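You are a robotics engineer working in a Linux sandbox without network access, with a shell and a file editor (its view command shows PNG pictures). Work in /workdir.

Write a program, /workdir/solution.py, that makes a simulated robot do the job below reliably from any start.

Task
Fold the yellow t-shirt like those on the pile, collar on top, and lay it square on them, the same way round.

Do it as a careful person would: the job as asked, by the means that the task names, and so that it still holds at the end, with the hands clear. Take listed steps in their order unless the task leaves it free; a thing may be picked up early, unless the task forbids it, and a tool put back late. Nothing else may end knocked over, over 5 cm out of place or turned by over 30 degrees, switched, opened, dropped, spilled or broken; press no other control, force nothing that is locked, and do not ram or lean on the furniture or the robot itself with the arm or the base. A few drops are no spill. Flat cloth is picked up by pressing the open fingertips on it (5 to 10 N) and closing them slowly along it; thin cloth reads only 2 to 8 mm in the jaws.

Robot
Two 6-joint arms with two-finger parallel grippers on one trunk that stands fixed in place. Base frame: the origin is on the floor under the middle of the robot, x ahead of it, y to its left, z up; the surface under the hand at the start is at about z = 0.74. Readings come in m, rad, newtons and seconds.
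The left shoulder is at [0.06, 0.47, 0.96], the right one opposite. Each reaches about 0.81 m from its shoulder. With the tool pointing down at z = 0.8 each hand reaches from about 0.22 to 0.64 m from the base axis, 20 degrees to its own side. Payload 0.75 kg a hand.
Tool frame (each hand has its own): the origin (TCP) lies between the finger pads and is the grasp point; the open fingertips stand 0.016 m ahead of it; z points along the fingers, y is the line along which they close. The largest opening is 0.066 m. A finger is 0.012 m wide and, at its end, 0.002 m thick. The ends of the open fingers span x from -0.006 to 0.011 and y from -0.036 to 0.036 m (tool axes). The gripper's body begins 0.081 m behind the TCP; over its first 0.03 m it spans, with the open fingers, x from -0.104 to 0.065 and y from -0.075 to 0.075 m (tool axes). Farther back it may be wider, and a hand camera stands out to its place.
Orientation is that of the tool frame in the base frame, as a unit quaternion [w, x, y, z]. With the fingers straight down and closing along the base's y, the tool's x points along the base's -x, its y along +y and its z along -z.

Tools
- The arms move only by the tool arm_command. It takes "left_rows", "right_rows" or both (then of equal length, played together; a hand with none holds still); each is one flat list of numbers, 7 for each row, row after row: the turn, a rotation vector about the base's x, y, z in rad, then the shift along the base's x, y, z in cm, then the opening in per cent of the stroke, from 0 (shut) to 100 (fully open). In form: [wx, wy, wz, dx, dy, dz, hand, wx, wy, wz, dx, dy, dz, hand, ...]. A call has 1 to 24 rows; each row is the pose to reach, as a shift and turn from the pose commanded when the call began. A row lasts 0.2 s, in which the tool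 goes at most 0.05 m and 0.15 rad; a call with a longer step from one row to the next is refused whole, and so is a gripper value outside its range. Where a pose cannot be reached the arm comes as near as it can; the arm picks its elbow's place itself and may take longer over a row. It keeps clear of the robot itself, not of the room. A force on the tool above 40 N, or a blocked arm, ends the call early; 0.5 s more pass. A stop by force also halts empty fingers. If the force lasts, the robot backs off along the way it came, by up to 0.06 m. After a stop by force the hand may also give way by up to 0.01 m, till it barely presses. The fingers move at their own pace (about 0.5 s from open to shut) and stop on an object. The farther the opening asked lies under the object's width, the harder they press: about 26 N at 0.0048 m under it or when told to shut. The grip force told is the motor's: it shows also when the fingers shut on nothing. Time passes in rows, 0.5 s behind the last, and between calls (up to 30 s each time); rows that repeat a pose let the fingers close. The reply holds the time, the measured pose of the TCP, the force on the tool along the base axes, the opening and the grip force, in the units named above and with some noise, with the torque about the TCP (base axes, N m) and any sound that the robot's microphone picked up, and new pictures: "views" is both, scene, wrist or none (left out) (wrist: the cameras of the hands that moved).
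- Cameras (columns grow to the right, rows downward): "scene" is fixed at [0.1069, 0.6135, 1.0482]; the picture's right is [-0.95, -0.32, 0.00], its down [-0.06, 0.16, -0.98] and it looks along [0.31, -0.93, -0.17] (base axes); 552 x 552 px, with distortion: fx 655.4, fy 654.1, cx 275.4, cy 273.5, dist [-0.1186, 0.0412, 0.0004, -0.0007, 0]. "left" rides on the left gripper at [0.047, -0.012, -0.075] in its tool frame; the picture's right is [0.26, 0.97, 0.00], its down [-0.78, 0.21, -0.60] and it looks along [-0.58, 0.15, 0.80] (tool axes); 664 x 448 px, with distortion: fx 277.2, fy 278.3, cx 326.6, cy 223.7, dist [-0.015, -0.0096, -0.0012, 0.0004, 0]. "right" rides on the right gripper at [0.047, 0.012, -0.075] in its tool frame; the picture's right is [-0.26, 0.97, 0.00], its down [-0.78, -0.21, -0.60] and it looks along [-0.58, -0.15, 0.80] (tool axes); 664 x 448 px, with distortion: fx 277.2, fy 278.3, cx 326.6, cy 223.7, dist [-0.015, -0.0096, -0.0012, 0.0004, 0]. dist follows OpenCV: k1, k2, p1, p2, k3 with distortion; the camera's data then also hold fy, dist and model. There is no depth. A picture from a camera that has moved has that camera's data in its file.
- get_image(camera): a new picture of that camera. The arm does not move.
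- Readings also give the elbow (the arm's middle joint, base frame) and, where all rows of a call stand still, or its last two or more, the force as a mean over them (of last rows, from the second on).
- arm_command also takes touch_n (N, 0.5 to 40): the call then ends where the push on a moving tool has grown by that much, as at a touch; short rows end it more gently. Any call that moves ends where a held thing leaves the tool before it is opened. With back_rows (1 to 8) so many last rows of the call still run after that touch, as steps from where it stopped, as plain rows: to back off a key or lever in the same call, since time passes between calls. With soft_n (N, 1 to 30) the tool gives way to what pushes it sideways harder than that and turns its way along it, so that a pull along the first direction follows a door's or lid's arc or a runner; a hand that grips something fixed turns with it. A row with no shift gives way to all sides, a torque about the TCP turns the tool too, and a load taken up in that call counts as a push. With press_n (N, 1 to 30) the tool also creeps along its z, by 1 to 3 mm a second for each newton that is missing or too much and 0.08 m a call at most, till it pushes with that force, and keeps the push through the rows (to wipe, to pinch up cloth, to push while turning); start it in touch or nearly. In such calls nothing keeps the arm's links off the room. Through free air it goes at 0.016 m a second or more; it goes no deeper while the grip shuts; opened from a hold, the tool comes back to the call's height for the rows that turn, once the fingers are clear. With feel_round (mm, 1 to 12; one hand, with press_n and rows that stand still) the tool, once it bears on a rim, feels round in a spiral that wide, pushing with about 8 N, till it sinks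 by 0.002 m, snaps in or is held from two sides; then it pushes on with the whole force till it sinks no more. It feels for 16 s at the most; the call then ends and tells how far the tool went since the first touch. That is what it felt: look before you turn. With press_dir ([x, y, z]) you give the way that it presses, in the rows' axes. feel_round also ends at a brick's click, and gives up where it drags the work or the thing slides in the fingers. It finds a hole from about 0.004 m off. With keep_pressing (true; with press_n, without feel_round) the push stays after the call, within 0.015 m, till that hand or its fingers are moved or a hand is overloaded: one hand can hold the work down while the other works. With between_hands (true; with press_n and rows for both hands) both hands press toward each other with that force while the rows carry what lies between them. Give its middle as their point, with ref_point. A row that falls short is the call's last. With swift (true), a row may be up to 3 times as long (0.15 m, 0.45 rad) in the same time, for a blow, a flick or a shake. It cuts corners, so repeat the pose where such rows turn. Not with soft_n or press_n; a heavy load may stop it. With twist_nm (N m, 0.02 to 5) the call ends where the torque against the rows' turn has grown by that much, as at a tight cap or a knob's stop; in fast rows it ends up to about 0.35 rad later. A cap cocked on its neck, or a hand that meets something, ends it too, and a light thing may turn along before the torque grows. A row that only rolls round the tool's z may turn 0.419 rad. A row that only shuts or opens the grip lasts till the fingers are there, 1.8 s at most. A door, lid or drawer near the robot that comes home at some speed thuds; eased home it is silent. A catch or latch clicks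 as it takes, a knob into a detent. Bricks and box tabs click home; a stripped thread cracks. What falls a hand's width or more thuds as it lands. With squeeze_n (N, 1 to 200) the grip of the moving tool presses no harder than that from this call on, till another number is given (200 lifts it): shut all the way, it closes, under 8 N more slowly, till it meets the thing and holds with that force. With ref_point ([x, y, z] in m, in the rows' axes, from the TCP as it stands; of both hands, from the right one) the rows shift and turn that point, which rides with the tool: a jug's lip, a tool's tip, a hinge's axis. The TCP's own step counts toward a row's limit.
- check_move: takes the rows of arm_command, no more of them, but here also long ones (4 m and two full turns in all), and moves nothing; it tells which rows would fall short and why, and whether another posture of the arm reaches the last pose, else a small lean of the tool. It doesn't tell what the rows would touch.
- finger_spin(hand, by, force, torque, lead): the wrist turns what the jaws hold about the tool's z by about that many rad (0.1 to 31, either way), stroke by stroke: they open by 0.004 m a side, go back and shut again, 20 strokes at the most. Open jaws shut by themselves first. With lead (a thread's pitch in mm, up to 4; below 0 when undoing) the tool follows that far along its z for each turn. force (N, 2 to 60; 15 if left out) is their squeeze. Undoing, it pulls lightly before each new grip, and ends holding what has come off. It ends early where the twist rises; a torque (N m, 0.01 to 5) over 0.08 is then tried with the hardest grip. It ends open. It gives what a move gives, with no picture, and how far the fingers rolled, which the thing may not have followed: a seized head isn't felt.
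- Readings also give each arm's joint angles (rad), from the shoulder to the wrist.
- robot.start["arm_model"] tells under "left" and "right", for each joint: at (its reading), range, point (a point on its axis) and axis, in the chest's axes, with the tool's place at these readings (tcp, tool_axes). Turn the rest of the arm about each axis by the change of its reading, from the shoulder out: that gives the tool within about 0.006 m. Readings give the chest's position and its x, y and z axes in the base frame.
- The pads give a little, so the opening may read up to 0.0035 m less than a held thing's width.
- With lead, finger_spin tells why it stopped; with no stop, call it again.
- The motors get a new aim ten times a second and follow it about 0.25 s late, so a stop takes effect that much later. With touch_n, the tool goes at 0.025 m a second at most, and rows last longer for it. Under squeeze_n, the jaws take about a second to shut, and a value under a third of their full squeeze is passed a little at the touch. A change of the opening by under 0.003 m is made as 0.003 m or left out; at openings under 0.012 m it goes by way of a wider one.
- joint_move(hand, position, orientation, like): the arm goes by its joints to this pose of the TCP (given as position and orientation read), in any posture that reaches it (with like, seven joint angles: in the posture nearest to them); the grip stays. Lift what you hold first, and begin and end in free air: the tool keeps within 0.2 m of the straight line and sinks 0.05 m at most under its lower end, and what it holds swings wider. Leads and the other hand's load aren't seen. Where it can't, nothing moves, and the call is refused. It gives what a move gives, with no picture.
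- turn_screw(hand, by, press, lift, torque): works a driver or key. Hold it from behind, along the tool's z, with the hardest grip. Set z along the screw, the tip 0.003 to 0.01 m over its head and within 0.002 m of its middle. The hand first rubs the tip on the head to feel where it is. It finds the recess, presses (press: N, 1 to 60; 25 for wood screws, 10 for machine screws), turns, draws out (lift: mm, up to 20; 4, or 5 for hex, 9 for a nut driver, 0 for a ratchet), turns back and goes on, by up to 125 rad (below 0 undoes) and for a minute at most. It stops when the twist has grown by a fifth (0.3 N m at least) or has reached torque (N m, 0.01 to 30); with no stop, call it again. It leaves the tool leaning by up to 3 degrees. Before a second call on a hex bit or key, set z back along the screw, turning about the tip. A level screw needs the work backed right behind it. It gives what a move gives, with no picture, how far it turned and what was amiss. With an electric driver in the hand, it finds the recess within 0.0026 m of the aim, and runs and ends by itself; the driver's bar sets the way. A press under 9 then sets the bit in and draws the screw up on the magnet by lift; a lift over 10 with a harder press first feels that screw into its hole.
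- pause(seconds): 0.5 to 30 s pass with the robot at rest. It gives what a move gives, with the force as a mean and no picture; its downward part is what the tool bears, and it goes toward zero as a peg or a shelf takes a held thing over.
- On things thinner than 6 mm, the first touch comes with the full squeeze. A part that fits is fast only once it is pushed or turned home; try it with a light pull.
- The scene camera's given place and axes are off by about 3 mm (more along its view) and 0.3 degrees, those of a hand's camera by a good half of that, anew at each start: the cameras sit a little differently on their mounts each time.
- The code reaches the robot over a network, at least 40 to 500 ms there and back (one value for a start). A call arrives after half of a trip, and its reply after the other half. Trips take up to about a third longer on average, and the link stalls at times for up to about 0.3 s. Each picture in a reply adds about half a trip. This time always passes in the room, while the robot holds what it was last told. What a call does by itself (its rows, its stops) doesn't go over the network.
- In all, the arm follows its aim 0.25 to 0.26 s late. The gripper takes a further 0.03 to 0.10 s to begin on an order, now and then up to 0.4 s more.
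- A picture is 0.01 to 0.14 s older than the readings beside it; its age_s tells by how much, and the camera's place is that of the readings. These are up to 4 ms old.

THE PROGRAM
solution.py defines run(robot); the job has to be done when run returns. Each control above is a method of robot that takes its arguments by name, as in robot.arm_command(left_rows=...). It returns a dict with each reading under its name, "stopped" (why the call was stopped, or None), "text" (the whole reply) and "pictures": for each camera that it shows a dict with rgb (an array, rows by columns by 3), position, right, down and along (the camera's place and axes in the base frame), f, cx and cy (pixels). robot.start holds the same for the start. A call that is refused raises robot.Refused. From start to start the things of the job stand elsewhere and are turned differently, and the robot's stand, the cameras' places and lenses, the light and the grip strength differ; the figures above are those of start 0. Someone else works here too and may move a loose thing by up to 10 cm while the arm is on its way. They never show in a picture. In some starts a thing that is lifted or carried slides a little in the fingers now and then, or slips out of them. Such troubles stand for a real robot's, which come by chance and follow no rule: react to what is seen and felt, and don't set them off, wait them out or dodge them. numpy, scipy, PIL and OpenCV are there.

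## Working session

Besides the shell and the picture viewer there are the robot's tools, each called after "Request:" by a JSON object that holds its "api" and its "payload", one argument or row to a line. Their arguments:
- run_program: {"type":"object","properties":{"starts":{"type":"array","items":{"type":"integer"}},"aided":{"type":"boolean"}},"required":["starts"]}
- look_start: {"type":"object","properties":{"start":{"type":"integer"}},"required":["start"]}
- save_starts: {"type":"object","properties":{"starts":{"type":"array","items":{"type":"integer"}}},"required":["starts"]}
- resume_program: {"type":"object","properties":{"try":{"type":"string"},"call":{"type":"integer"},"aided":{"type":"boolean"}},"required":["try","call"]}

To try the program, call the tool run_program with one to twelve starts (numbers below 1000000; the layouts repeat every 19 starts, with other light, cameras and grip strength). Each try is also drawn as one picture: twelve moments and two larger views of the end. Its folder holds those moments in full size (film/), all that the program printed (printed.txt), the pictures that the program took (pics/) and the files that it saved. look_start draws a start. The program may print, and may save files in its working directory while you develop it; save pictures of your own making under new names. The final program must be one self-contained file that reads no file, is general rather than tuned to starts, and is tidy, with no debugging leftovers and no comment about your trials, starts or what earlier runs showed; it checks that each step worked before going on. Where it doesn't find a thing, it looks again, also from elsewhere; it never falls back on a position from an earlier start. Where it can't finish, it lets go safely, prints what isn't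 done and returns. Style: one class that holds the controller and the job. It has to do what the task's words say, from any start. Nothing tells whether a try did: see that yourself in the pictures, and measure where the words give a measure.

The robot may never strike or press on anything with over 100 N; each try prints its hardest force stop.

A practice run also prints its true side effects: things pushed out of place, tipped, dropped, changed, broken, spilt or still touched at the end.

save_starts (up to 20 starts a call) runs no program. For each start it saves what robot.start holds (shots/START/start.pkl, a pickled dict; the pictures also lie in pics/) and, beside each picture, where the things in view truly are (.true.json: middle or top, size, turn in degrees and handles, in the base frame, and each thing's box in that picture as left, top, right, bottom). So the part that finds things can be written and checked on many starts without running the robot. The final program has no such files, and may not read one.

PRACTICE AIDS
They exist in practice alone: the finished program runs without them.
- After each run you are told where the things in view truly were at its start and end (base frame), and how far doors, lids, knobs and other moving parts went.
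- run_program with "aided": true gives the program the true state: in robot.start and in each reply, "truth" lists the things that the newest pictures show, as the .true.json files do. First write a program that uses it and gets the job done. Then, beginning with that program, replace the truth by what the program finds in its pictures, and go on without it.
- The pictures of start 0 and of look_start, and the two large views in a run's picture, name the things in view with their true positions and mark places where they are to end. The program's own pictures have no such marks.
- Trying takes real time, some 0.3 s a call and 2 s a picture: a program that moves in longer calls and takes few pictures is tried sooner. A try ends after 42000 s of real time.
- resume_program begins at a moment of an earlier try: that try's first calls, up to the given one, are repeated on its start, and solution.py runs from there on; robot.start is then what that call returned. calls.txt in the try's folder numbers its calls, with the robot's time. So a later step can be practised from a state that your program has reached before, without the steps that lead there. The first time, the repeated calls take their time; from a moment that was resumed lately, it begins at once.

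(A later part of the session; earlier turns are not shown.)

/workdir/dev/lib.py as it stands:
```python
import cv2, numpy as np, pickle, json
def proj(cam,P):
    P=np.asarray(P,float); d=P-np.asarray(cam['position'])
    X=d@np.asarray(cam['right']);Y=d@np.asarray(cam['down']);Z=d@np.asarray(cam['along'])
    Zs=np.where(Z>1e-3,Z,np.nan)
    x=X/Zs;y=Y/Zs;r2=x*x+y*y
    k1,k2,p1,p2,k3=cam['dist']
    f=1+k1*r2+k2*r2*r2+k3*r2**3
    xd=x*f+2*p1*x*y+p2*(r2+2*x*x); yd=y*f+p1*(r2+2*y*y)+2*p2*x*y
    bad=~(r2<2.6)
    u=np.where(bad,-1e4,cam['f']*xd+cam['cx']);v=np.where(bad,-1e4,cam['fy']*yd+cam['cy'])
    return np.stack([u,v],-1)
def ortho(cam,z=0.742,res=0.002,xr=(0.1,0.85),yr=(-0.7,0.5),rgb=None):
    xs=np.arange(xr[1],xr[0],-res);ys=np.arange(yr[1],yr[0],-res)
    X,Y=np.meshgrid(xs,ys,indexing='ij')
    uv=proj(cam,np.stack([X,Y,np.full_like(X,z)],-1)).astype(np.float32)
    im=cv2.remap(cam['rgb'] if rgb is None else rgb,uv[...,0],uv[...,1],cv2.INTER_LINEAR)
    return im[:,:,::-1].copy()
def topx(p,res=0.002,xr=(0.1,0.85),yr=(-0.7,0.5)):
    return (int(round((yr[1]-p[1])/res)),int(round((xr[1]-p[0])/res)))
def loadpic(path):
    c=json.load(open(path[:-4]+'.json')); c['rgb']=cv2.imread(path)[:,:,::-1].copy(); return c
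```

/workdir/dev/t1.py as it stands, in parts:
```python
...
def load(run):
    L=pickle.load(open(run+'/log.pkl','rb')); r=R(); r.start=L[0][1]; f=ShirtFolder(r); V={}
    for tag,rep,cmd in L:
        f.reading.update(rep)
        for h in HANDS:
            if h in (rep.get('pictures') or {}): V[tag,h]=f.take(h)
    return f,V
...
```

View /workdir/dev/s.png

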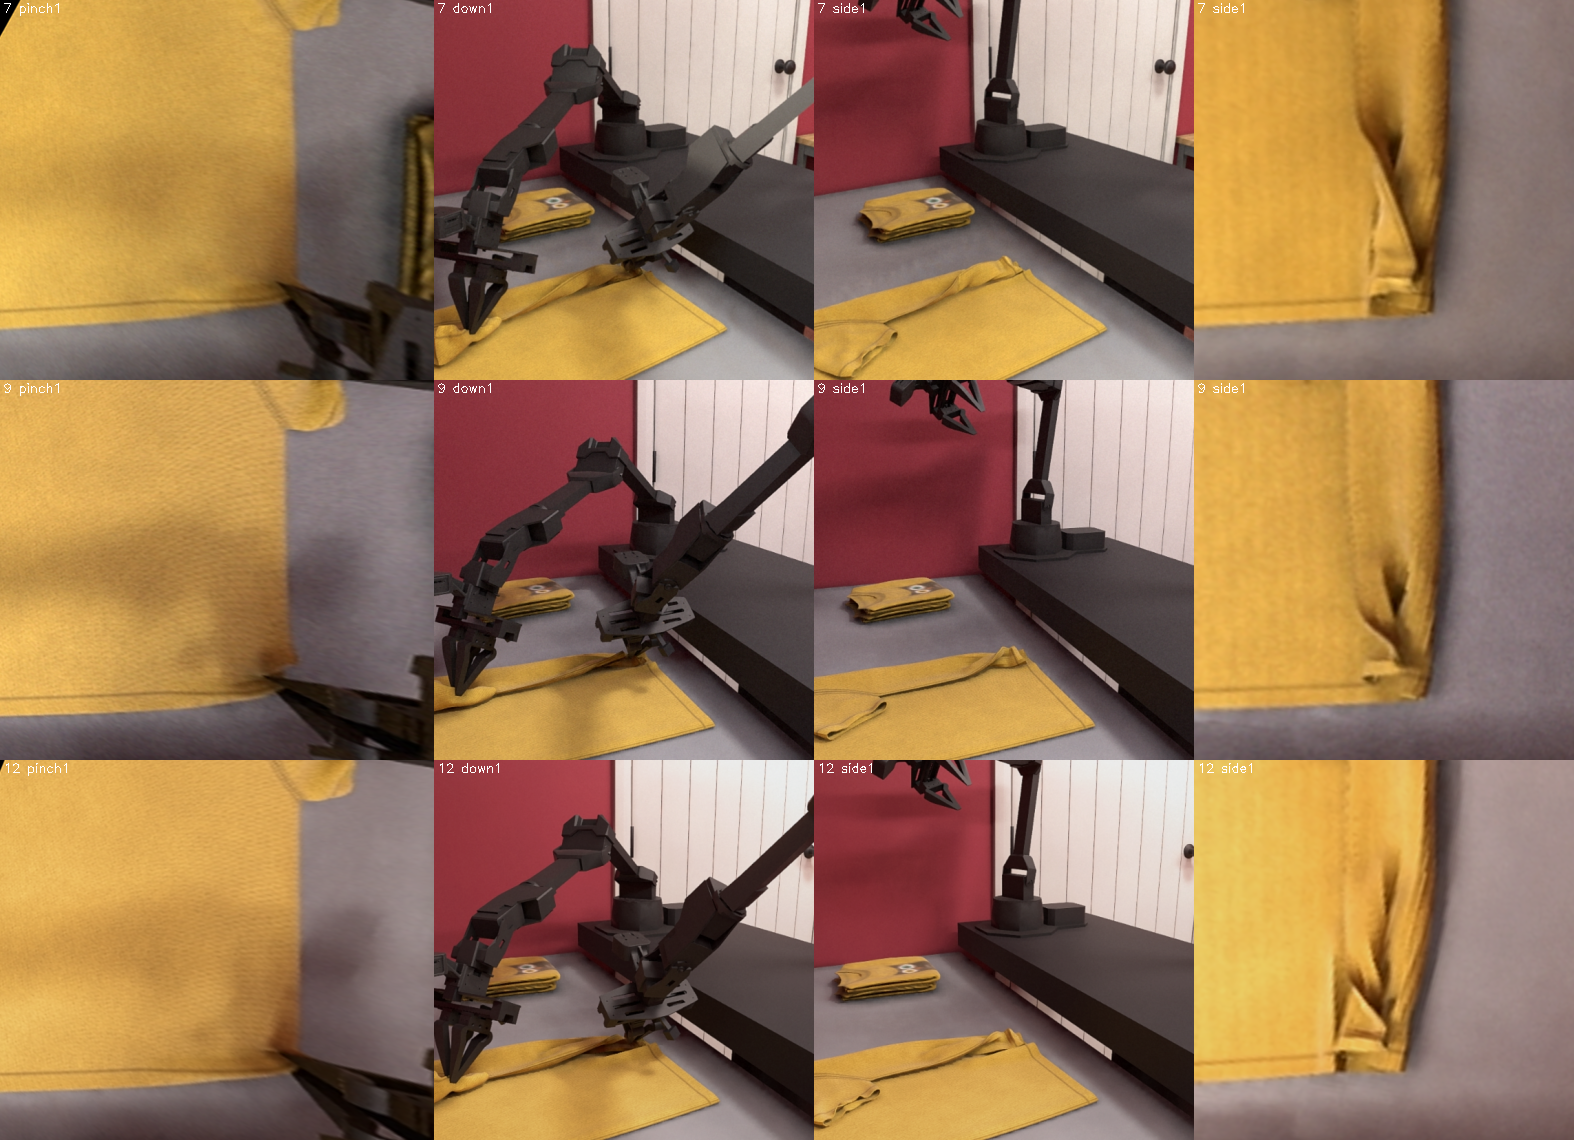

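```bash
cd /workdir && head -c 3500 dev/e4.py; echo ......; head -c 2500 dev/e5.py; echo ......; head -c 3000 dev/e6.py; for r in 004 005 006 007; do ls -d runs/${r}_* | wc -l; done
```

```text
P=lambda u,v: np.array([u,Y0+v])
def dirn(yaw): a=np.radians(yaw); return np.array([-np.sin(a),np.cos(a)])
def rx(d): return Rot.from_euler('x',d,degrees=True).as_matrix()
def grab(b,h,e,yaw,D,R,op,tag,out=1,other={},zs=.771,fr=1.):
    w=op*.00066; n=dirn(yaw)*out; mid=e-n*(D-w/2)
    b.go(tag+'over',**{h:[(np.r_[mid,.80],R,op),(np.r_[mid,zs],None,None)]},**other)
    b.go(tag+'press',**{h:(None,None,None)},minrows=5,press_n=7,press_dir=[0,0,-1])
    b.go(tag+'pinch',**{h:(b.cmd[h][0]+np.r_[-n*w/2*fr,0],None,0)},minrows=7,hold=1,press_n=7,press_dir=[0,0,-1],views='wrist')
    p=b.cmd[h][0].copy(); p[2]=b.pose(h)[0][2]-.005; b.cmd[h]=(p,b.cmd[h][1])
    return e-n*D
def arcp(p0,p1,top,end,n=6):
    return [np.r_[p0+(p1-p0)*u,.760+top*np.sin(np.pi*u)+end*u] for u in np.linspace(0,1,n+1)[1:]]
def hem(b,h,c,u=.215,D=.025,top=.9,endlean=15,over=.0,y0=Y0):
    s=SG[h]; R=ori(0,-15,0)
    m=grab(b,h,np.array([u,y0+s*.1675]),0,D,R,55,'h'+h[0],s)
    d=abs(m[1]-y0)-c; t=np.array([m[0],y0+s*(c-d-over)])
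    ps=arcp(m,t,top*d+.008,.012); n=len(ps)
    b.go('hfold'+h[0],**{h:[(p,rx(s*endlean*(i+1)/n)@R,0) for i,p in enumerate(ps)]},v=.025,views='both')
    p=b.cmd[h][0]
    b.go('hopen'+h[0],**{h:[(p+[0,-s*.002,.002],None,30),(p+[0,-s*.012,.006],None,40),(p+[0.0,-s*.03,.025],None,40),(p+[.05,0,.08],ori(0),55)]},views='both')
def sleeve(b,h,c,yaw=24,D=.03,top=.8,rel=2,end=.02,dx=0,over=.005,y0=Y0,e=(.495,.232),lx=0):
    s=SG[h]; e=np.array([e[0],y0+s*e[1]]); L=Rot.from_euler('y',-lx,degrees=True).as_matrix()
    m=grab(b,h,e,yaw*s,D,L@reach(h,np.r_[e,.76],yaw*s),60,'s'+h[0],s)
    d=abs(m[1]-y0)-c; t=np.array([m[0]+dx,y0+s*(c-d-over)])
    ps=arcp(m,t,top*d,end); n=len(ps); path=[]
    for i,p in enumerate(ps):
        R0=L@ori(yaw*s*(1-2*(i+1)/n)); dd=p-SH[h]; az=np.degrees(np.arctan2(dd[1],dd[0]))
        for lean in range(60):
            R=ori(0,lean,az)@DOWN@R0
            if np.linalg.norm(dd-.2*R[:,2])<.58: break
        path.append((p,R,0))
    b.go('sfold'+h[0],**{h:path},v=.025,views='both')
    p=b.cmd[h][0]
    if rel==1: path=[(p+[0,0,.002],None,45),(p+[0,0,.01],None,45),(p+[-.02,.02*s,.07],None,45)]
    else:
        R=b.cmd[h][1]; q=p+[-.015,-s*.03,.012]; dd=q-SH[h]; az=np.degrees(np.arctan2(dd[1],dd[0]))
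        for lean in range(60):
            R2=ori(0,lean,az)@DOWN@R
            if np.linalg.norm(dd-.2*R2[:,2])<.585: break
        path=[(p+[0,0,.002],None,35),(p+[-.002,-.004*s,.004],None,45),(q,R2,45),(q+[-.01,0,.03],None,45),(q+[-.03,.03*s,.08],None,45)]
    b.go('sopen'+h[0],**{h:path},v=.025)
def run(robot):
    b=Bot(robot); k=which(robot); c=.094
    try:
        H,S={0:({},{}),
           1:({},dict(rel=1)),
           4:(dict(u=.26),dict(yaw=0)),
           5:(dict(over=.012),dict(top=1.)),
           6:(dict(endlean=0),dict(top=.6)),
           7:(dict(D=.035),dict(D=.04)),
           9:(dict(D=.018),dict(D=.02)),
           12:(dict(top=.6),dict(end=.045,rel=1)),
           13:(dict(top=1.2),dict(over=.02)),
           14:(dict(u=.30,endlean=8),dict(lx=30,yaw=0)),
           15:(dict(u=.235,over=.006),dict(e=(.515,.241),dx=.01)),
           16:(dict(u=.235),dict(e=(.475,.223)))}[k]
        b.go('pre',left=((.26,.14,.90),ori(0),55),right=view('right'))
        hem(b,'left',c,**H)
        b.pic('right')
        sleeve(b,'left',c,**S)
        b.go('away',left=((.33,.14,1.12),ori(-30,-8,-30),100),right=((.33,-.14,1.12),ori(30,-8,30),100),hold=2,views='both')
    finally: b.save()
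......
def side(b,h,c=.094,u=.26,ins=.014,op=45,D=.032,top=.75,htop=1.,over=.003,hover=.008,end=.03,hend=.014,hl=0):
    s=SG[h]; f='right' if h=='left' else 'left'; t=h[0]
    e=np.array([.495,Y0+s*.232]); n=dirn(24*s)*s; m=e-n*D
    hm=np.array([u+op*.00033,Y0+s*(.1675-ins)]); Rh=level(f,np.r_[hm,.76],85*s)
    b.go('pre'+t,**{h:(np.r_[m,.88],within(h,np.r_[m,.88],ori(24*s)),60),f:((.29,Y0,.88),level(f,(.29,Y0,.88),70*s),op)})
    grab2(b,t,{h:(m,n,level(h,np.r_[m,.76],24*s),60),f:(hm,-dirn(85*s)*np.sign(dirn(85*s)[0]),Rh,op)})
    d=abs(m[1]-Y0)-c; ps=arcp(m,np.array([m[0],Y0+s*(c-d-over)]),top*d,end)
    dh=abs(hm[1]-Y0)-c; ph=arcp(hm,np.array([hm[0],Y0+s*(c-dh-hover)]),htop*dh,hend)
    A=[(p,within(h,p,ori(24*s*(1-2*(i+1)/6))),0) for i,p in enumerate(ps)]
    B=[(p,rot([s*np.radians(hl)*(i+1)/6,0,0])@Rh,0) for i,p in enumerate(ph)]
    b.go('up'+t,**{h:A[:3],f:B[:3]},v=.025,views='both')
    b.go('down'+t,**{h:A[3:],f:B[3:]},v=.025,views='both')
    p,R=b.cmd[h]; q=p+[-.012,-s*.025,.01]; R2=within(h,q,R,.585); r=b.cmd[f][0]
    b.go('open'+t,**{h:[(p+[0,0,.002],None,35),(p+[-.002,-.004*s,.004],None,45),(q,R2,45),(q+[-.01,0,.03],None,45),(q+[-.05,.06*s,.09],None,60)],
                     f:[(r+[0,0,.002],None,25),(r+[0,-.003*s,.004],None,35),(r+[0,-.015*s,.012],None,35),(r+[0,-.025*s,.035],None,35),(r+[.02,-.08*s,.10],None,60)]},v=.025)
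def look(b,tag,h='left',what='strip'):
    f='right' if h=='left' else 'left'
    b.go(tag,**{h:vpose(VIEW[h,what]),f:((.33,.25*SG[f],1.05),ori(-30*SG[f]),100)},v=.048,w=.145,hold=1,views='both')
def half(b,D=.035,top=.75,xe=.235,end=.03,back=20,op=65,yawe=36):
    G={};P={}
    for h in SG:
        s=SG[h]; n=dirn(-36*s)*s; m=np.array([.618,Y0+s*.090])-n*D
        G[h]=(m,n,level(h,np.r_[m+n*.02,.76],-36*s),op)
        ps=arcp(m,np.array([xe,m[1]]),top*(m[0]-xe)/2,end,8); P[h]=[]
        for i,p in enumerate(ps):
            k=(i+1)/8; P[h].append((p,within(h,p,rot([0,np.radians(back)*max(0,2*k-1),0])@ori(s*(-36+(36+yawe)*k))),0))
    b.go('preh',**{h:(np.r_[G[h][0]+[-.04,.05*SG[h]],.87],G[h][2],op) for h in G})
    grab2(b,'c',G,zs=.78,zh=.82)
    b.go('upc',**{h:P[h][:4] for h in P},v=.03,views='both')
    b.go('downc',**{h:P[h][4:] for h in P},v=.03,views='both')
    b.go('openc',**{h:[(b.cmd[h][0]+[0,0,.002],None,40),(b.cmd[h][0]+[0,.004*SG[h],.006],None,50),(b.cmd[h][0]+[0,.025*SG[h],.03],None,50),(b.cmd[h][0]+[.04,.08*SG[h],.10],None,60)] for h in P},v=.025)
def run(robot):
    b=Bot(robot); k=which(robot)
    try:
  ......
def sleeve_spec(h,X,c,D=.032,top=.75,over=.003,end=.03):
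    s=SG[h]; e=np.array([.495+X,Y0+s*.232]); n=dirn(24*s)*s; m=e-n*D
    d=abs(m[1]-Y0)-c; ps=arcp(m,np.array([m[0],Y0+s*(c-d-over)]),top*d,end)
    A=[(p,within(h,p,ori(24*s*(1-2*(i+1)/6))),0) for i,p in enumerate(ps)]
    p,R,_=A[-1]; q=p+[-.012,-s*.025,.01]; R2=within(h,q,R,.585)
    rel=[(p+[0,0,.002],None,35),(p+[-.002,-.004*s,.004],None,45),(q,R2,45),(q+[-.01,0,.03],None,45),(q+[-.05,.06*s,.09],None,60)]
    return (np.r_[m,.88],within(h,np.r_[m,.88],ori(24*s)),60),(m,n,level(h,np.r_[m,.76],24*s),60),A,rel,-n*.008
def side(b,h,X=0,c=.098,a=.275,ins=.014,op=45,htop=1.,hover=.014,hend=.014,hl=0):
    s=SG[h]; f='right' if h=='left' else 'left'; t=h[0]
    pre,G,A,rel,dp=sleeve_spec(h,X,c)
    hm=np.array([a,Y0+s*(.1675-ins)]); Rh=level(f,np.r_[hm,.76],85*s)
    b.go('pre'+t,**{h:pre,f:((.29,Y0,.88),level(f,(.29,Y0,.88),70*s),op)})
    grab3(b,t,{h:G,f:(hm,-dirn(85*s)*np.sign(dirn(85*s)[0]),Rh,op)},{h:dp,f:np.array([.004,-s*.007])})
    dh=abs(hm[1]-Y0)-c; ph=arcp(hm,np.array([hm[0],Y0+s*(c-dh-hover)]),htop*dh,hend)
    B=[(p,rot([s*np.radians(hl)*(i+1)/6,0,0])@Rh,0) for i,p in enumerate(ph)]
    b.go('up'+t,**{h:A[:3],f:B[:3]},v=.025,views='both')
    b.go('down'+t,**{h:A[3:],f:B[3:]},v=.025,views='both')
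    r=b.cmd[f][0]
    b.go('open'+t,**{h:rel,f:[(r+[0,0,.002],None,25),(r+[0,-.003*s,.004],None,35),(r+[0,-.015*s,.012],None,35),(r+[0,-.025*s,.035],None,35),(r+[.02,-.08*s,.10],None,60)]},v=.025)
def hemfirst(b,h,X=0,c=.098,a=.278,ins=.014,op=60,htop=1.,hover=.014,hend=.014,l0=33,l1=-15):
    s=SG[h]; f='right' if h=='left' else 'left'; t=h[0]
    hm=np.array([a,Y0+s*(.1675-ins)]); R=lambda l:ori(90*s,l,-90*s)
    b.go('pre'+t,**{h:(np.r_[hm,.88],R(l0),op),f:((.33,.25*SG[f],1.0),ori(-30*SG[f]),100)})
    grab3(b,'h'+t,{h:(hm,np.array([-1.,0]),R(l0),op)},{h:np.array([.004,-s*.007])})
    dh=abs(hm[1]-Y0)-c; ph=arcp(hm,np.array([hm[0],Y0+s*(c-dh-hover)]),htop*dh,hend)
    b.go('hdown'+t,**{h:[(p,R(l0+(l1-l0)*(i+1)/6),0) for i,p in enumerate(ph)]},v=.025,views='both')
    r=b.cmd[h][0]; pre,G,A,rel,dp=sleeve_spec(h,X,c)
    b.go('hopen'+t,**{h:[(r+[0,0,.002],None,25),(r+[0,-.003*s,.004],None,35),(r+[0,-.015*s,.012],None,35),(r+[0,-.015*s,.05],None,35),pre]},v=.04,views='both')
    grab3(b,t,{h:G},{h:dp})
    b.go('down'+t,**{h:A},v=.025,views='both'); b.go('open'+t,**{h:rel},v=.025)
def half(b,X=0,D=.037,top=.75,xe=.235,end=.045,back=20,op=65,yawe=36):
    G={};P={};dp={}
    for h in SG:
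        s=SG[h]; n=dirn(-36*s)*s; m=np.array([.618+X,Y0+s*.093])-n*D; dp[h]=-n*.008
        G[h]=(m,n,level(h,np.r_[m+n*.02,.76],-36*s),op)
        ps=arcp(m,np.array([xe+X,m[1]]),top*(m[0]-xe-X)/2,end,8); P[h]=[]
        for i,p in enumerate(ps):
            k=(i+1)/8; P[h].append((p,within(h,p,rot([0,np.radians(back)*max(0,2*k-1),0])@ori(s*(-36+(36+yawe)*k))),0))
    b.go('preh',**{h:(np.r_[G[h][0]+[-.04,.05*SG[h]],.87],G[h][2],op) for h in G})
    grab3(b,'c',G,dp,zs=.78,zh=.82)
    b.go('downc',**P,8
12
8
10
```

```bash
cd /workdir && python3 -c "
import pickle
L=pickle.load(open('runs/007_start9/log.pkl','rb')); print([x[0] for x in L if x[1].get('pictures')])"; tail -30 dev/e7.py | cut -c1-260
```

```text
['rpinch', 'upr', 'downr', 'lpinch', 'upl', 'downl', 'look2', 'cpinch', 'cpinch', 'cpinch', 'downc', 'look3', 'tpinch', 'lift', 'carry', 'lay1', 'lay2', 'look4']
    b.go('downc',**{h:P[h][4:] for h in P},v=.03,views='both')
    def out(h):
        p,R=b.cmd[h]; s=SG[h]
        return [(p+[0,0,.002],None,40),(p+[-.002,.004*s,.008],None,50),(p+[-.015,.02*s,.035],None,50),(p+[-.08,.10*s,.10],None,60)]
    b.go('openc',**{h:out(h) for h in P},v=.025)
    b.go('look3',left=((.33,.3,1.05),ori(-30),100),right=vpose(VIEW['right','strip']),v=.048,w=.145,hold=1,views='both')
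def transfer(b,k,D=.04,op=90,hang=.25,drag=.03,low=False,zend=.022,lean=0):
    h='right'; px,py,a=PILES[k]; u=np.array([np.cos(np.radians(a)),np.sin(np.radians(a))]); top=.782+.016
    x0,yc,w=near_end(b,.757); b.w+=f' fold {x0:.3f} {yc:.3f} {w:.3f}'
    m=np.array([x0+D,yc]); R0=level(h,np.r_[m,.76],90)
    b.go('pret',right=(np.r_[m,.9],R0,op))
    grab3(b,'t',{h:(m,np.array([-1.,0]),R0,op)},{h:np.array([.008,0])},zs=.79,zh=.84,press=8)
    p1=np.r_[m+[.02,-.01],.87]; p2=np.r_[m+[.06,-.06],.76+hang]
    b.go('lift',right=[(p1,within(h,p1,ori(90)),0),(p2,within(h,p2,ori(90)),0)],views='both')
    F=np.array([px,py])-u*(.1145-D/2); S=F+u*(.2+drag); zs=top+(.12 if low else .2)
    if low: S=F+u*.26
    W=lambda p,y:(p,within(h,p,ori(y)),0)
    b.go('carry',right=[W(np.r_[(p2[:2]+S)/2,top+hang],0),W(np.r_[S,top+hang-.01],-90+a)],v=.04,hold=1,views='both')
    b.go('lay1',right=[W(np.r_[S-u*(0 if low else .02),zs],-90+a),W(np.r_[F+u*(.1+drag/2),top+.085],-90+a)],v=.03,views='both')
    b.go('lay2',right=[(np.r_[F+u*drag,top+zend+.012],ori(-90+a),0),(np.r_[F,top+zend],None,0)],v=.025,hold=1,views='both')
    p=b.cmd[h][0]
    b.go('opent',right=[(p+[0,0,.002],None,40),(p+[0,0,.006],None,60),(p+[0,0,.04],None,60),(p+[.03,0,.12],None,100)],v=.03)
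    b.go('look4',right=vpose(VIEW['right','pile']),v=.048,w=.145,hold=1,views='both')
def run(robot):
    b=Bot(robot); k=which(robot); b.w=''
    b.cmd={'left':vpose(VIEW['left','strip'])[:2],'right':(np.array((.33,-.25,1.05)),ori(30))}
    try:
        H,T={9:(dict(),dict()),7:(dict(two=False),dict(low=True)),6:(dict(D=.04),dict(low=True)),12:(dict(two=False,top=.6),dict(D=.05,op=100))}[k]
        hemover(b,**H); transfer(b,k,**T)
    finally: b.save(); print(b.w)
```

```bash
cd /workdir && python3 - <<'EOF'
import sys; sys.path.insert(0,'dev')
from lib import *
import glob,re
rows=[]
for r in sorted(glob.glob('runs/007_*'),key=lambda s:int(s.split('start')[1])):
    L=pickle.load(open(r+'/log.pkl','rb')); c=[x[1]['pictures'] for x in L if x[0]=='look2'][-1]['left']
    im=ortho(c,z=.748,res=.0012,xr=(.19,.73),yr=(-.14,.09)); im=np.clip(im*min(2.2,235/np.percentile(im[...,2],97)),0,255).astype(np.uint8); cv2.putText(im,r.split('start')[1],(3,14),0,.5,(255,255,255)); rows.append(im)
cv2.imwrite('dev/s1.png',np.hstack(rows))
EOF
python3 dev/cal_view.py '011_*' 450 side2:left:.19,.73,-.125,.105 /10; python3 -c "
import cv2,numpy as np
a=cv2.imread('/workdir/dev/s1.png');b=cv2.imread('/workdir/dev/s.png');w=min(a.shape[1],b.shape[1]);cv2.imwrite('/workdir/dev/s.png',np.vstack([a[:,:w],b[:,:w]]))"; grep -n "^ *[A-Z,]*={\|^ *[0-9]*:(" dev/e6.py | cut -c1-330
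```

```text
32:    G={};P={};dp={}
66:           4:('far',dict(),dict(low=True)),
67:           5:('far',dict(),dict(D=.03,op=70,shake=1)),
68:           6:('shift',dict(a=.278,op=60),dict(D=.06,op=100)),
69:           7:('shift',dict(a=.278,op=60,hl=20),dict(low=True,shake=1)),
70:           9:('shift',dict(a=.272,op=55,ins=.02,hl=10),dict(drag=.06)),
71:           12:('shift',dict(a=.278,op=60,ins=.008,hover=.02),dict(D=.035,op=80,drag=0)),
72:           14:('hem',dict(),dict()),
73:           15:('hem',dict(ins=.02,hover=.025),dict(low=True)),
74:           16:('hem',dict(l0=20,hover=.02,ins=.01),dict(shake=1))}[k]
```

View /workdir/dev/s.png

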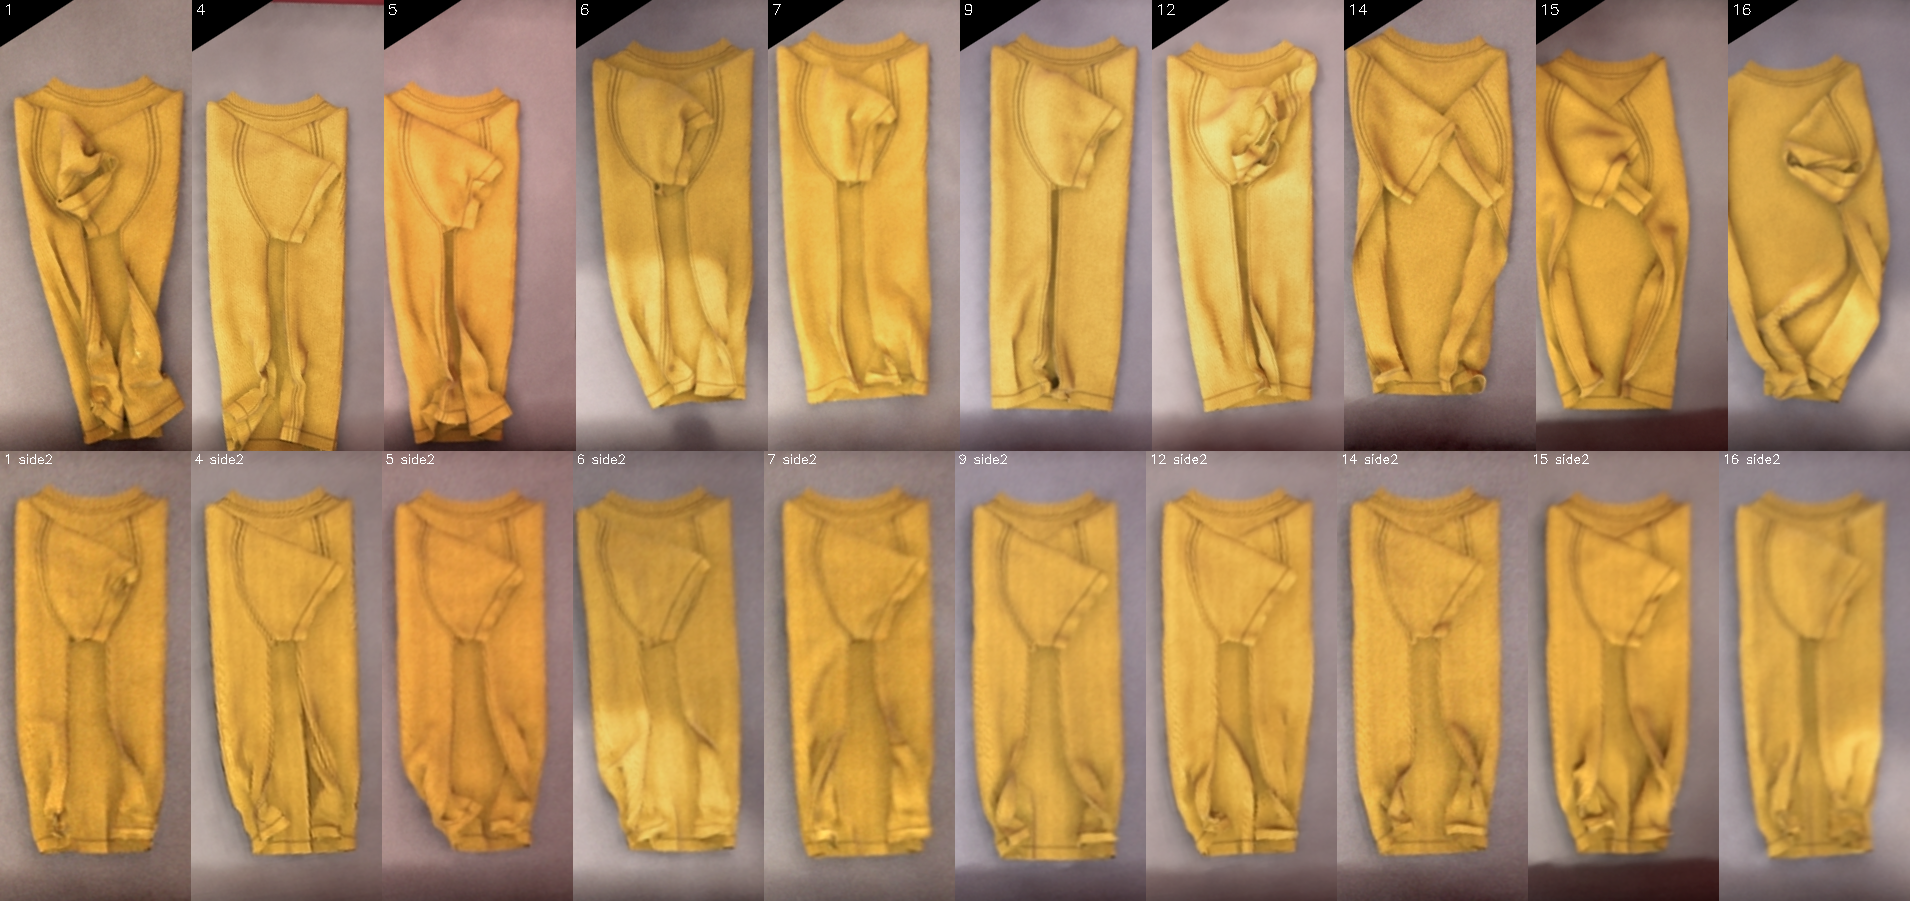

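```bash
cd /workdir && python3 - <<'EOF'
import sys; sys.path.insert(0,'dev')
from lib import *
rows=[]
for k in (6,7,9,12):
    L=pickle.load(open(f'runs/007_start{k}/log.pkl','rb')); row=[]
    for tag,h in (('rpinch','left'),('upr','left'),('downr','left'),('upr','scene'),('downr','scene')):
        rep=[x[1] for x in L if x[0]==tag][-1]; im=rep['pictures'][h]['rgb'][...,::-1]
        if h=='left': im=im[100:400,200:560]; print(k,tag,rep['left_position'],rep['left_grip_width'])
        else: im=im[170:470,140:500]
        im=np.clip(im*min(2.2,235/np.percentile(im[...,2],97)),0,255).astype(np.uint8); cv2.putText(im,f'{k} {tag}',(3,14),0,.5,(255,255,255)); row.append(im)
    rows.append(np.hstack(row))
cv2.imwrite('dev/s.png',np.vstack(rows))
for k in (7,9):
    L=pickle.load(open(f'runs/011_start{k}/log.pkl','rb'))
    for tag in('pinch1','down1'): rep=[x[1] for x in L if x[0]==tag][-1]; print('011',k,tag,rep['left_position'],rep['left_grip_width'])
EOF
grep -B16 -A14 "== pinch1" runs/011_start9/trace.txt | cut -c1-150
```

```text
6 rpinch [0.2713, -0.1745, 0.7615] 0.0035
6 upr [0.2754, -0.1041, 0.8028] 0.0035
6 downr [0.2758, -0.0464, 0.7656] 0.0035
7 rpinch [0.271, -0.1783, 0.7597] 0.0038
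7 upr [0.2739, -0.1079, 0.8011] 0.0021
7 downr [0.2763, -0.0492, 0.7736] 0.0021
9 rpinch [0.263, -0.1745, 0.7564] 0.004
9 upr [0.2674, -0.1103, 0.7943] 0.004
9 downr [0.2678, -0.0564, 0.7628] 0.004
12 rpinch [0.2695, -0.1856, 0.7604] 0.0052
12 upr [0.2745, -0.1075, 0.8066] 0.0049
12 downr [0.2747, -0.0373, 0.7643] 0.0049
011 7 pinch1 [0.2768, -0.1706, 0.7598] 0.0046
011 7 down1 [0.2777, -0.0618, 0.7643] 0.0046
011 9 pinch1 [0.276, -0.1614, 0.7563] 0.0025
011 9 down1 [0.2805, -0.0544, 0.7683] 0.0025
== slid t=28 [0.249,-0.011,1.099,1.0]
t=31.6 real=269 rows=10 {} stop=None
   r tip=[ 0.563 -0.207  0.141] aim-p=[ 2. -3. -1.] dR=[ 1.  0. -0.] F=[-15.6, -7.8, -1.6] w=0.0387
   l tip=[ 0.295 -0.011  0.139] aim-p=[-1.  0.  1.] dR=[ 0. -1.  0.] F=[-4.5, 7.7, 1.5] w=0.0381
t=33.4 real=274 rows=6 {'views': 'wrist'} stop=None
   r tip=[ 0.556 -0.221  0.065] aim-p=[-0. -6. -5.] dR=[ 0.  1. -0.] F=[2.6, 1.5, 2.9] w=0.0387
   l tip=[ 0.264 -0.16   0.056] aim-p=[-2. -2.  4.] dR=[-0. -1.  0.] F=[-3.5, 12.6, 1.9] w=0.0381
t=34.6 real=277 rows=2 {} stop=None
   r tip=[ 0.556 -0.228  0.013] aim-p=[-1.  1.  0.] dR=[ 0.  0. -0.] F=[3.4, 1.5, 2.2] w=0.0387
   l tip=[ 0.266 -0.165  0.018] aim-p=[-3.  3. -5.] dR=[1. 0. 0.] F=[0.2, -2.8, 2.6] w=0.0381
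t=36.5 real=308 rows=6 {'press_n': 7, 'press_dir': [0, 0, -1]} stop=None
   r tip=[ 0.557 -0.228  0.   ] aim-p=[-1.  0. -5.] dR=[ 0.  0. -0.] F=[-7.8, -4.2, 11.7] w=0.0387
   l tip=[ 0.266 -0.164 -0.   ] aim-p=[-3.  2. -5.] dR=[1. 0. 0.] F=[-2.8, 7.3, 5.4] w=0.0381
t=38.7 real=440 rows=8 {'press_n': 7, 'press_dir': [0, 0, -1]} stop=None
   r tip=[ 0.569 -0.216  0.   ] aim-p=[-3.  6. -5.] dR=[-0.  0.  0.] F=[-13.1, -7.4, 10.3] w=0.0034
   l tip=[ 0.277 -0.171 -0.   ] aim-p=[ 5.  9. -5.] dR=[2. 0. 1.] F=[-1.1, -1.6, 7.1] w=0.0025
== pinch1 t=39 [0.0034,0.0025]
t=42.4 real=620 rows=13 {} stop=None
   r tip=[ 0.559 -0.001  0.025] aim-p=[2. 6. 7.] dR=[ 1. -1.  0.] F=[-11.3, -11.1, 4.0] w=0.0034
   l tip=[ 0.278 -0.074  0.007] aim-p=[ 2.  4. 11.] dR=[ 0. -0.  1.] F=[3.2, -7.9, -2.5] w=0.0025
t=43.2 real=652 rows=1 {} stop=None
   l tip=[ 0.281 -0.068  0.013] aim-p=[-1. -2.  5.] dR=[ 0. -0. -0.] F=[3.7, -6.7, -6.6] w=0.0025
   r tip=[0.561 0.005 0.03 ] aim-p=[-0.  0.  2.] dR=[ 0. -0.  0.] F=[-8.4, -9.2, 2.6] w=0.0034
== down1 t=43 [0.0034,0.0025]
t=45.9 real=716 rows=9 {} stop=None
   r tip=[ 0.506 -0.025  0.122] aim-p=[-4. -6.  9.] dR=[ 0. -0. -1.] F=[9.6, 9.6, -2.9] w=0.0397
   l tip=[0.302 0.009 0.117] aim-p=[-3.  2.  1.] dR=[ 0. -1. -1.] F=[3.4, -5.9, -4.4] w=0.0397
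t=49.4 real=725 rows=14 {'views': 'wrist'} stop=None
   l tip=[0.261 0.224 0.451] aim-p=[-9.  6. -5.] dR=[-2.  0. -1.] F=[-0.3, -0.8, -4.3] w=0.0639
   r tip=[ 0.269 -0.286  0.403] aim-p=[-9. -6. -5.] dR=[0. 0. 1.] F=[3.8, 1.7, 0.1] w=0.0635
== side1 t=49 [0.243,-0.022,1.438,1.0] crease [0.065,0.076,0.076]
```

View /workdir/dev/s.png

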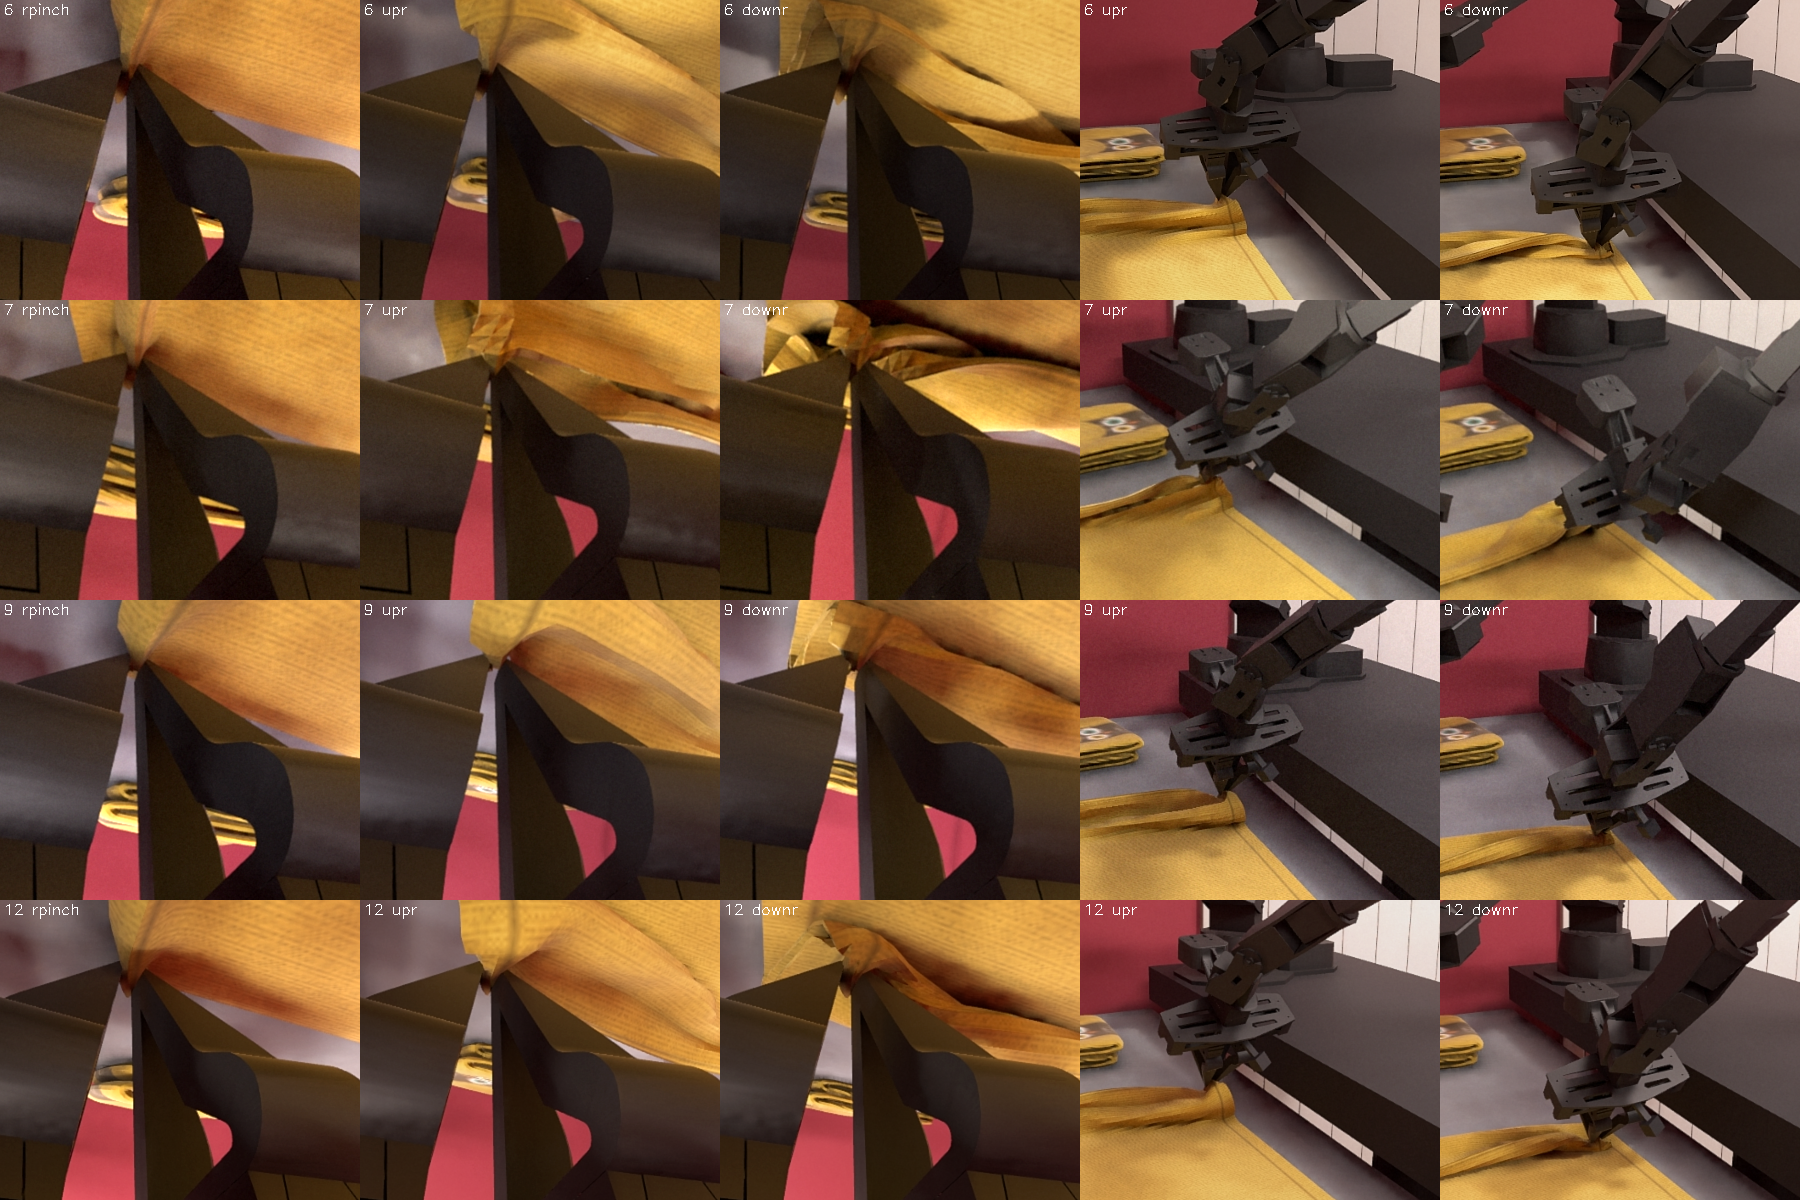

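```bash
cd /workdir && python3 dev/cal_view.py '011_*' 260 packet:left:.39,.73,-.125,.115:.02 /10; cp dev/s.png dev/s1.png; python3 dev/cal_view.py '011_start1' 305 down3:scene pinch4:scene carried:scene lay1:scene lay2:scene end:right:pile:.055;  python3 -c "
import cv2,numpy as np
a=cv2.imread('/workdir/dev/s1.png');b=cv2.imread('/workdir/dev/s.png');w=min(a.shape[1],b.shape[1]);cv2.imwrite('/workdir/dev/s.png',np.vstack([a[:,:w],b[:,:w]]))"; grep -A22 "== pinch3" runs/011_start9/trace.txt | cut -c1-120 | head -8
```

```text
== pinch3 t=82 [0.0065,0.0059]
t=87.5 real=1495 rows=24 {} stop=None
   l tip=[0.619 0.052 0.039] aim-p=[6. 3. 8.] dR=[-0. -1. -0.] F=[-11.1, 5.9, 3.4] w=0.0043
   r tip=[ 0.624 -0.049  0.039] aim-p=[ 4. -6.  8.] dR=[-0. -1. -0.] F=[-12.6, -6.3, 3.9] w=0.0056
t=88.5 real=1561 rows=1 {} stop=None
   l tip=[0.626 0.052 0.046] aim-p=[-1.  2.  1.] dR=[0. 0. 0.] F=[-9.4, 5.4, 3.0] w=0.0043
   r tip=[ 0.627 -0.054  0.037] aim-p=[ 1. -1. 10.] dR=[ 0. -0. -0.] F=[14.0, 7.6, -3.8] w=0.0056
== down3 t=88 [0.0043,0.0056]
```

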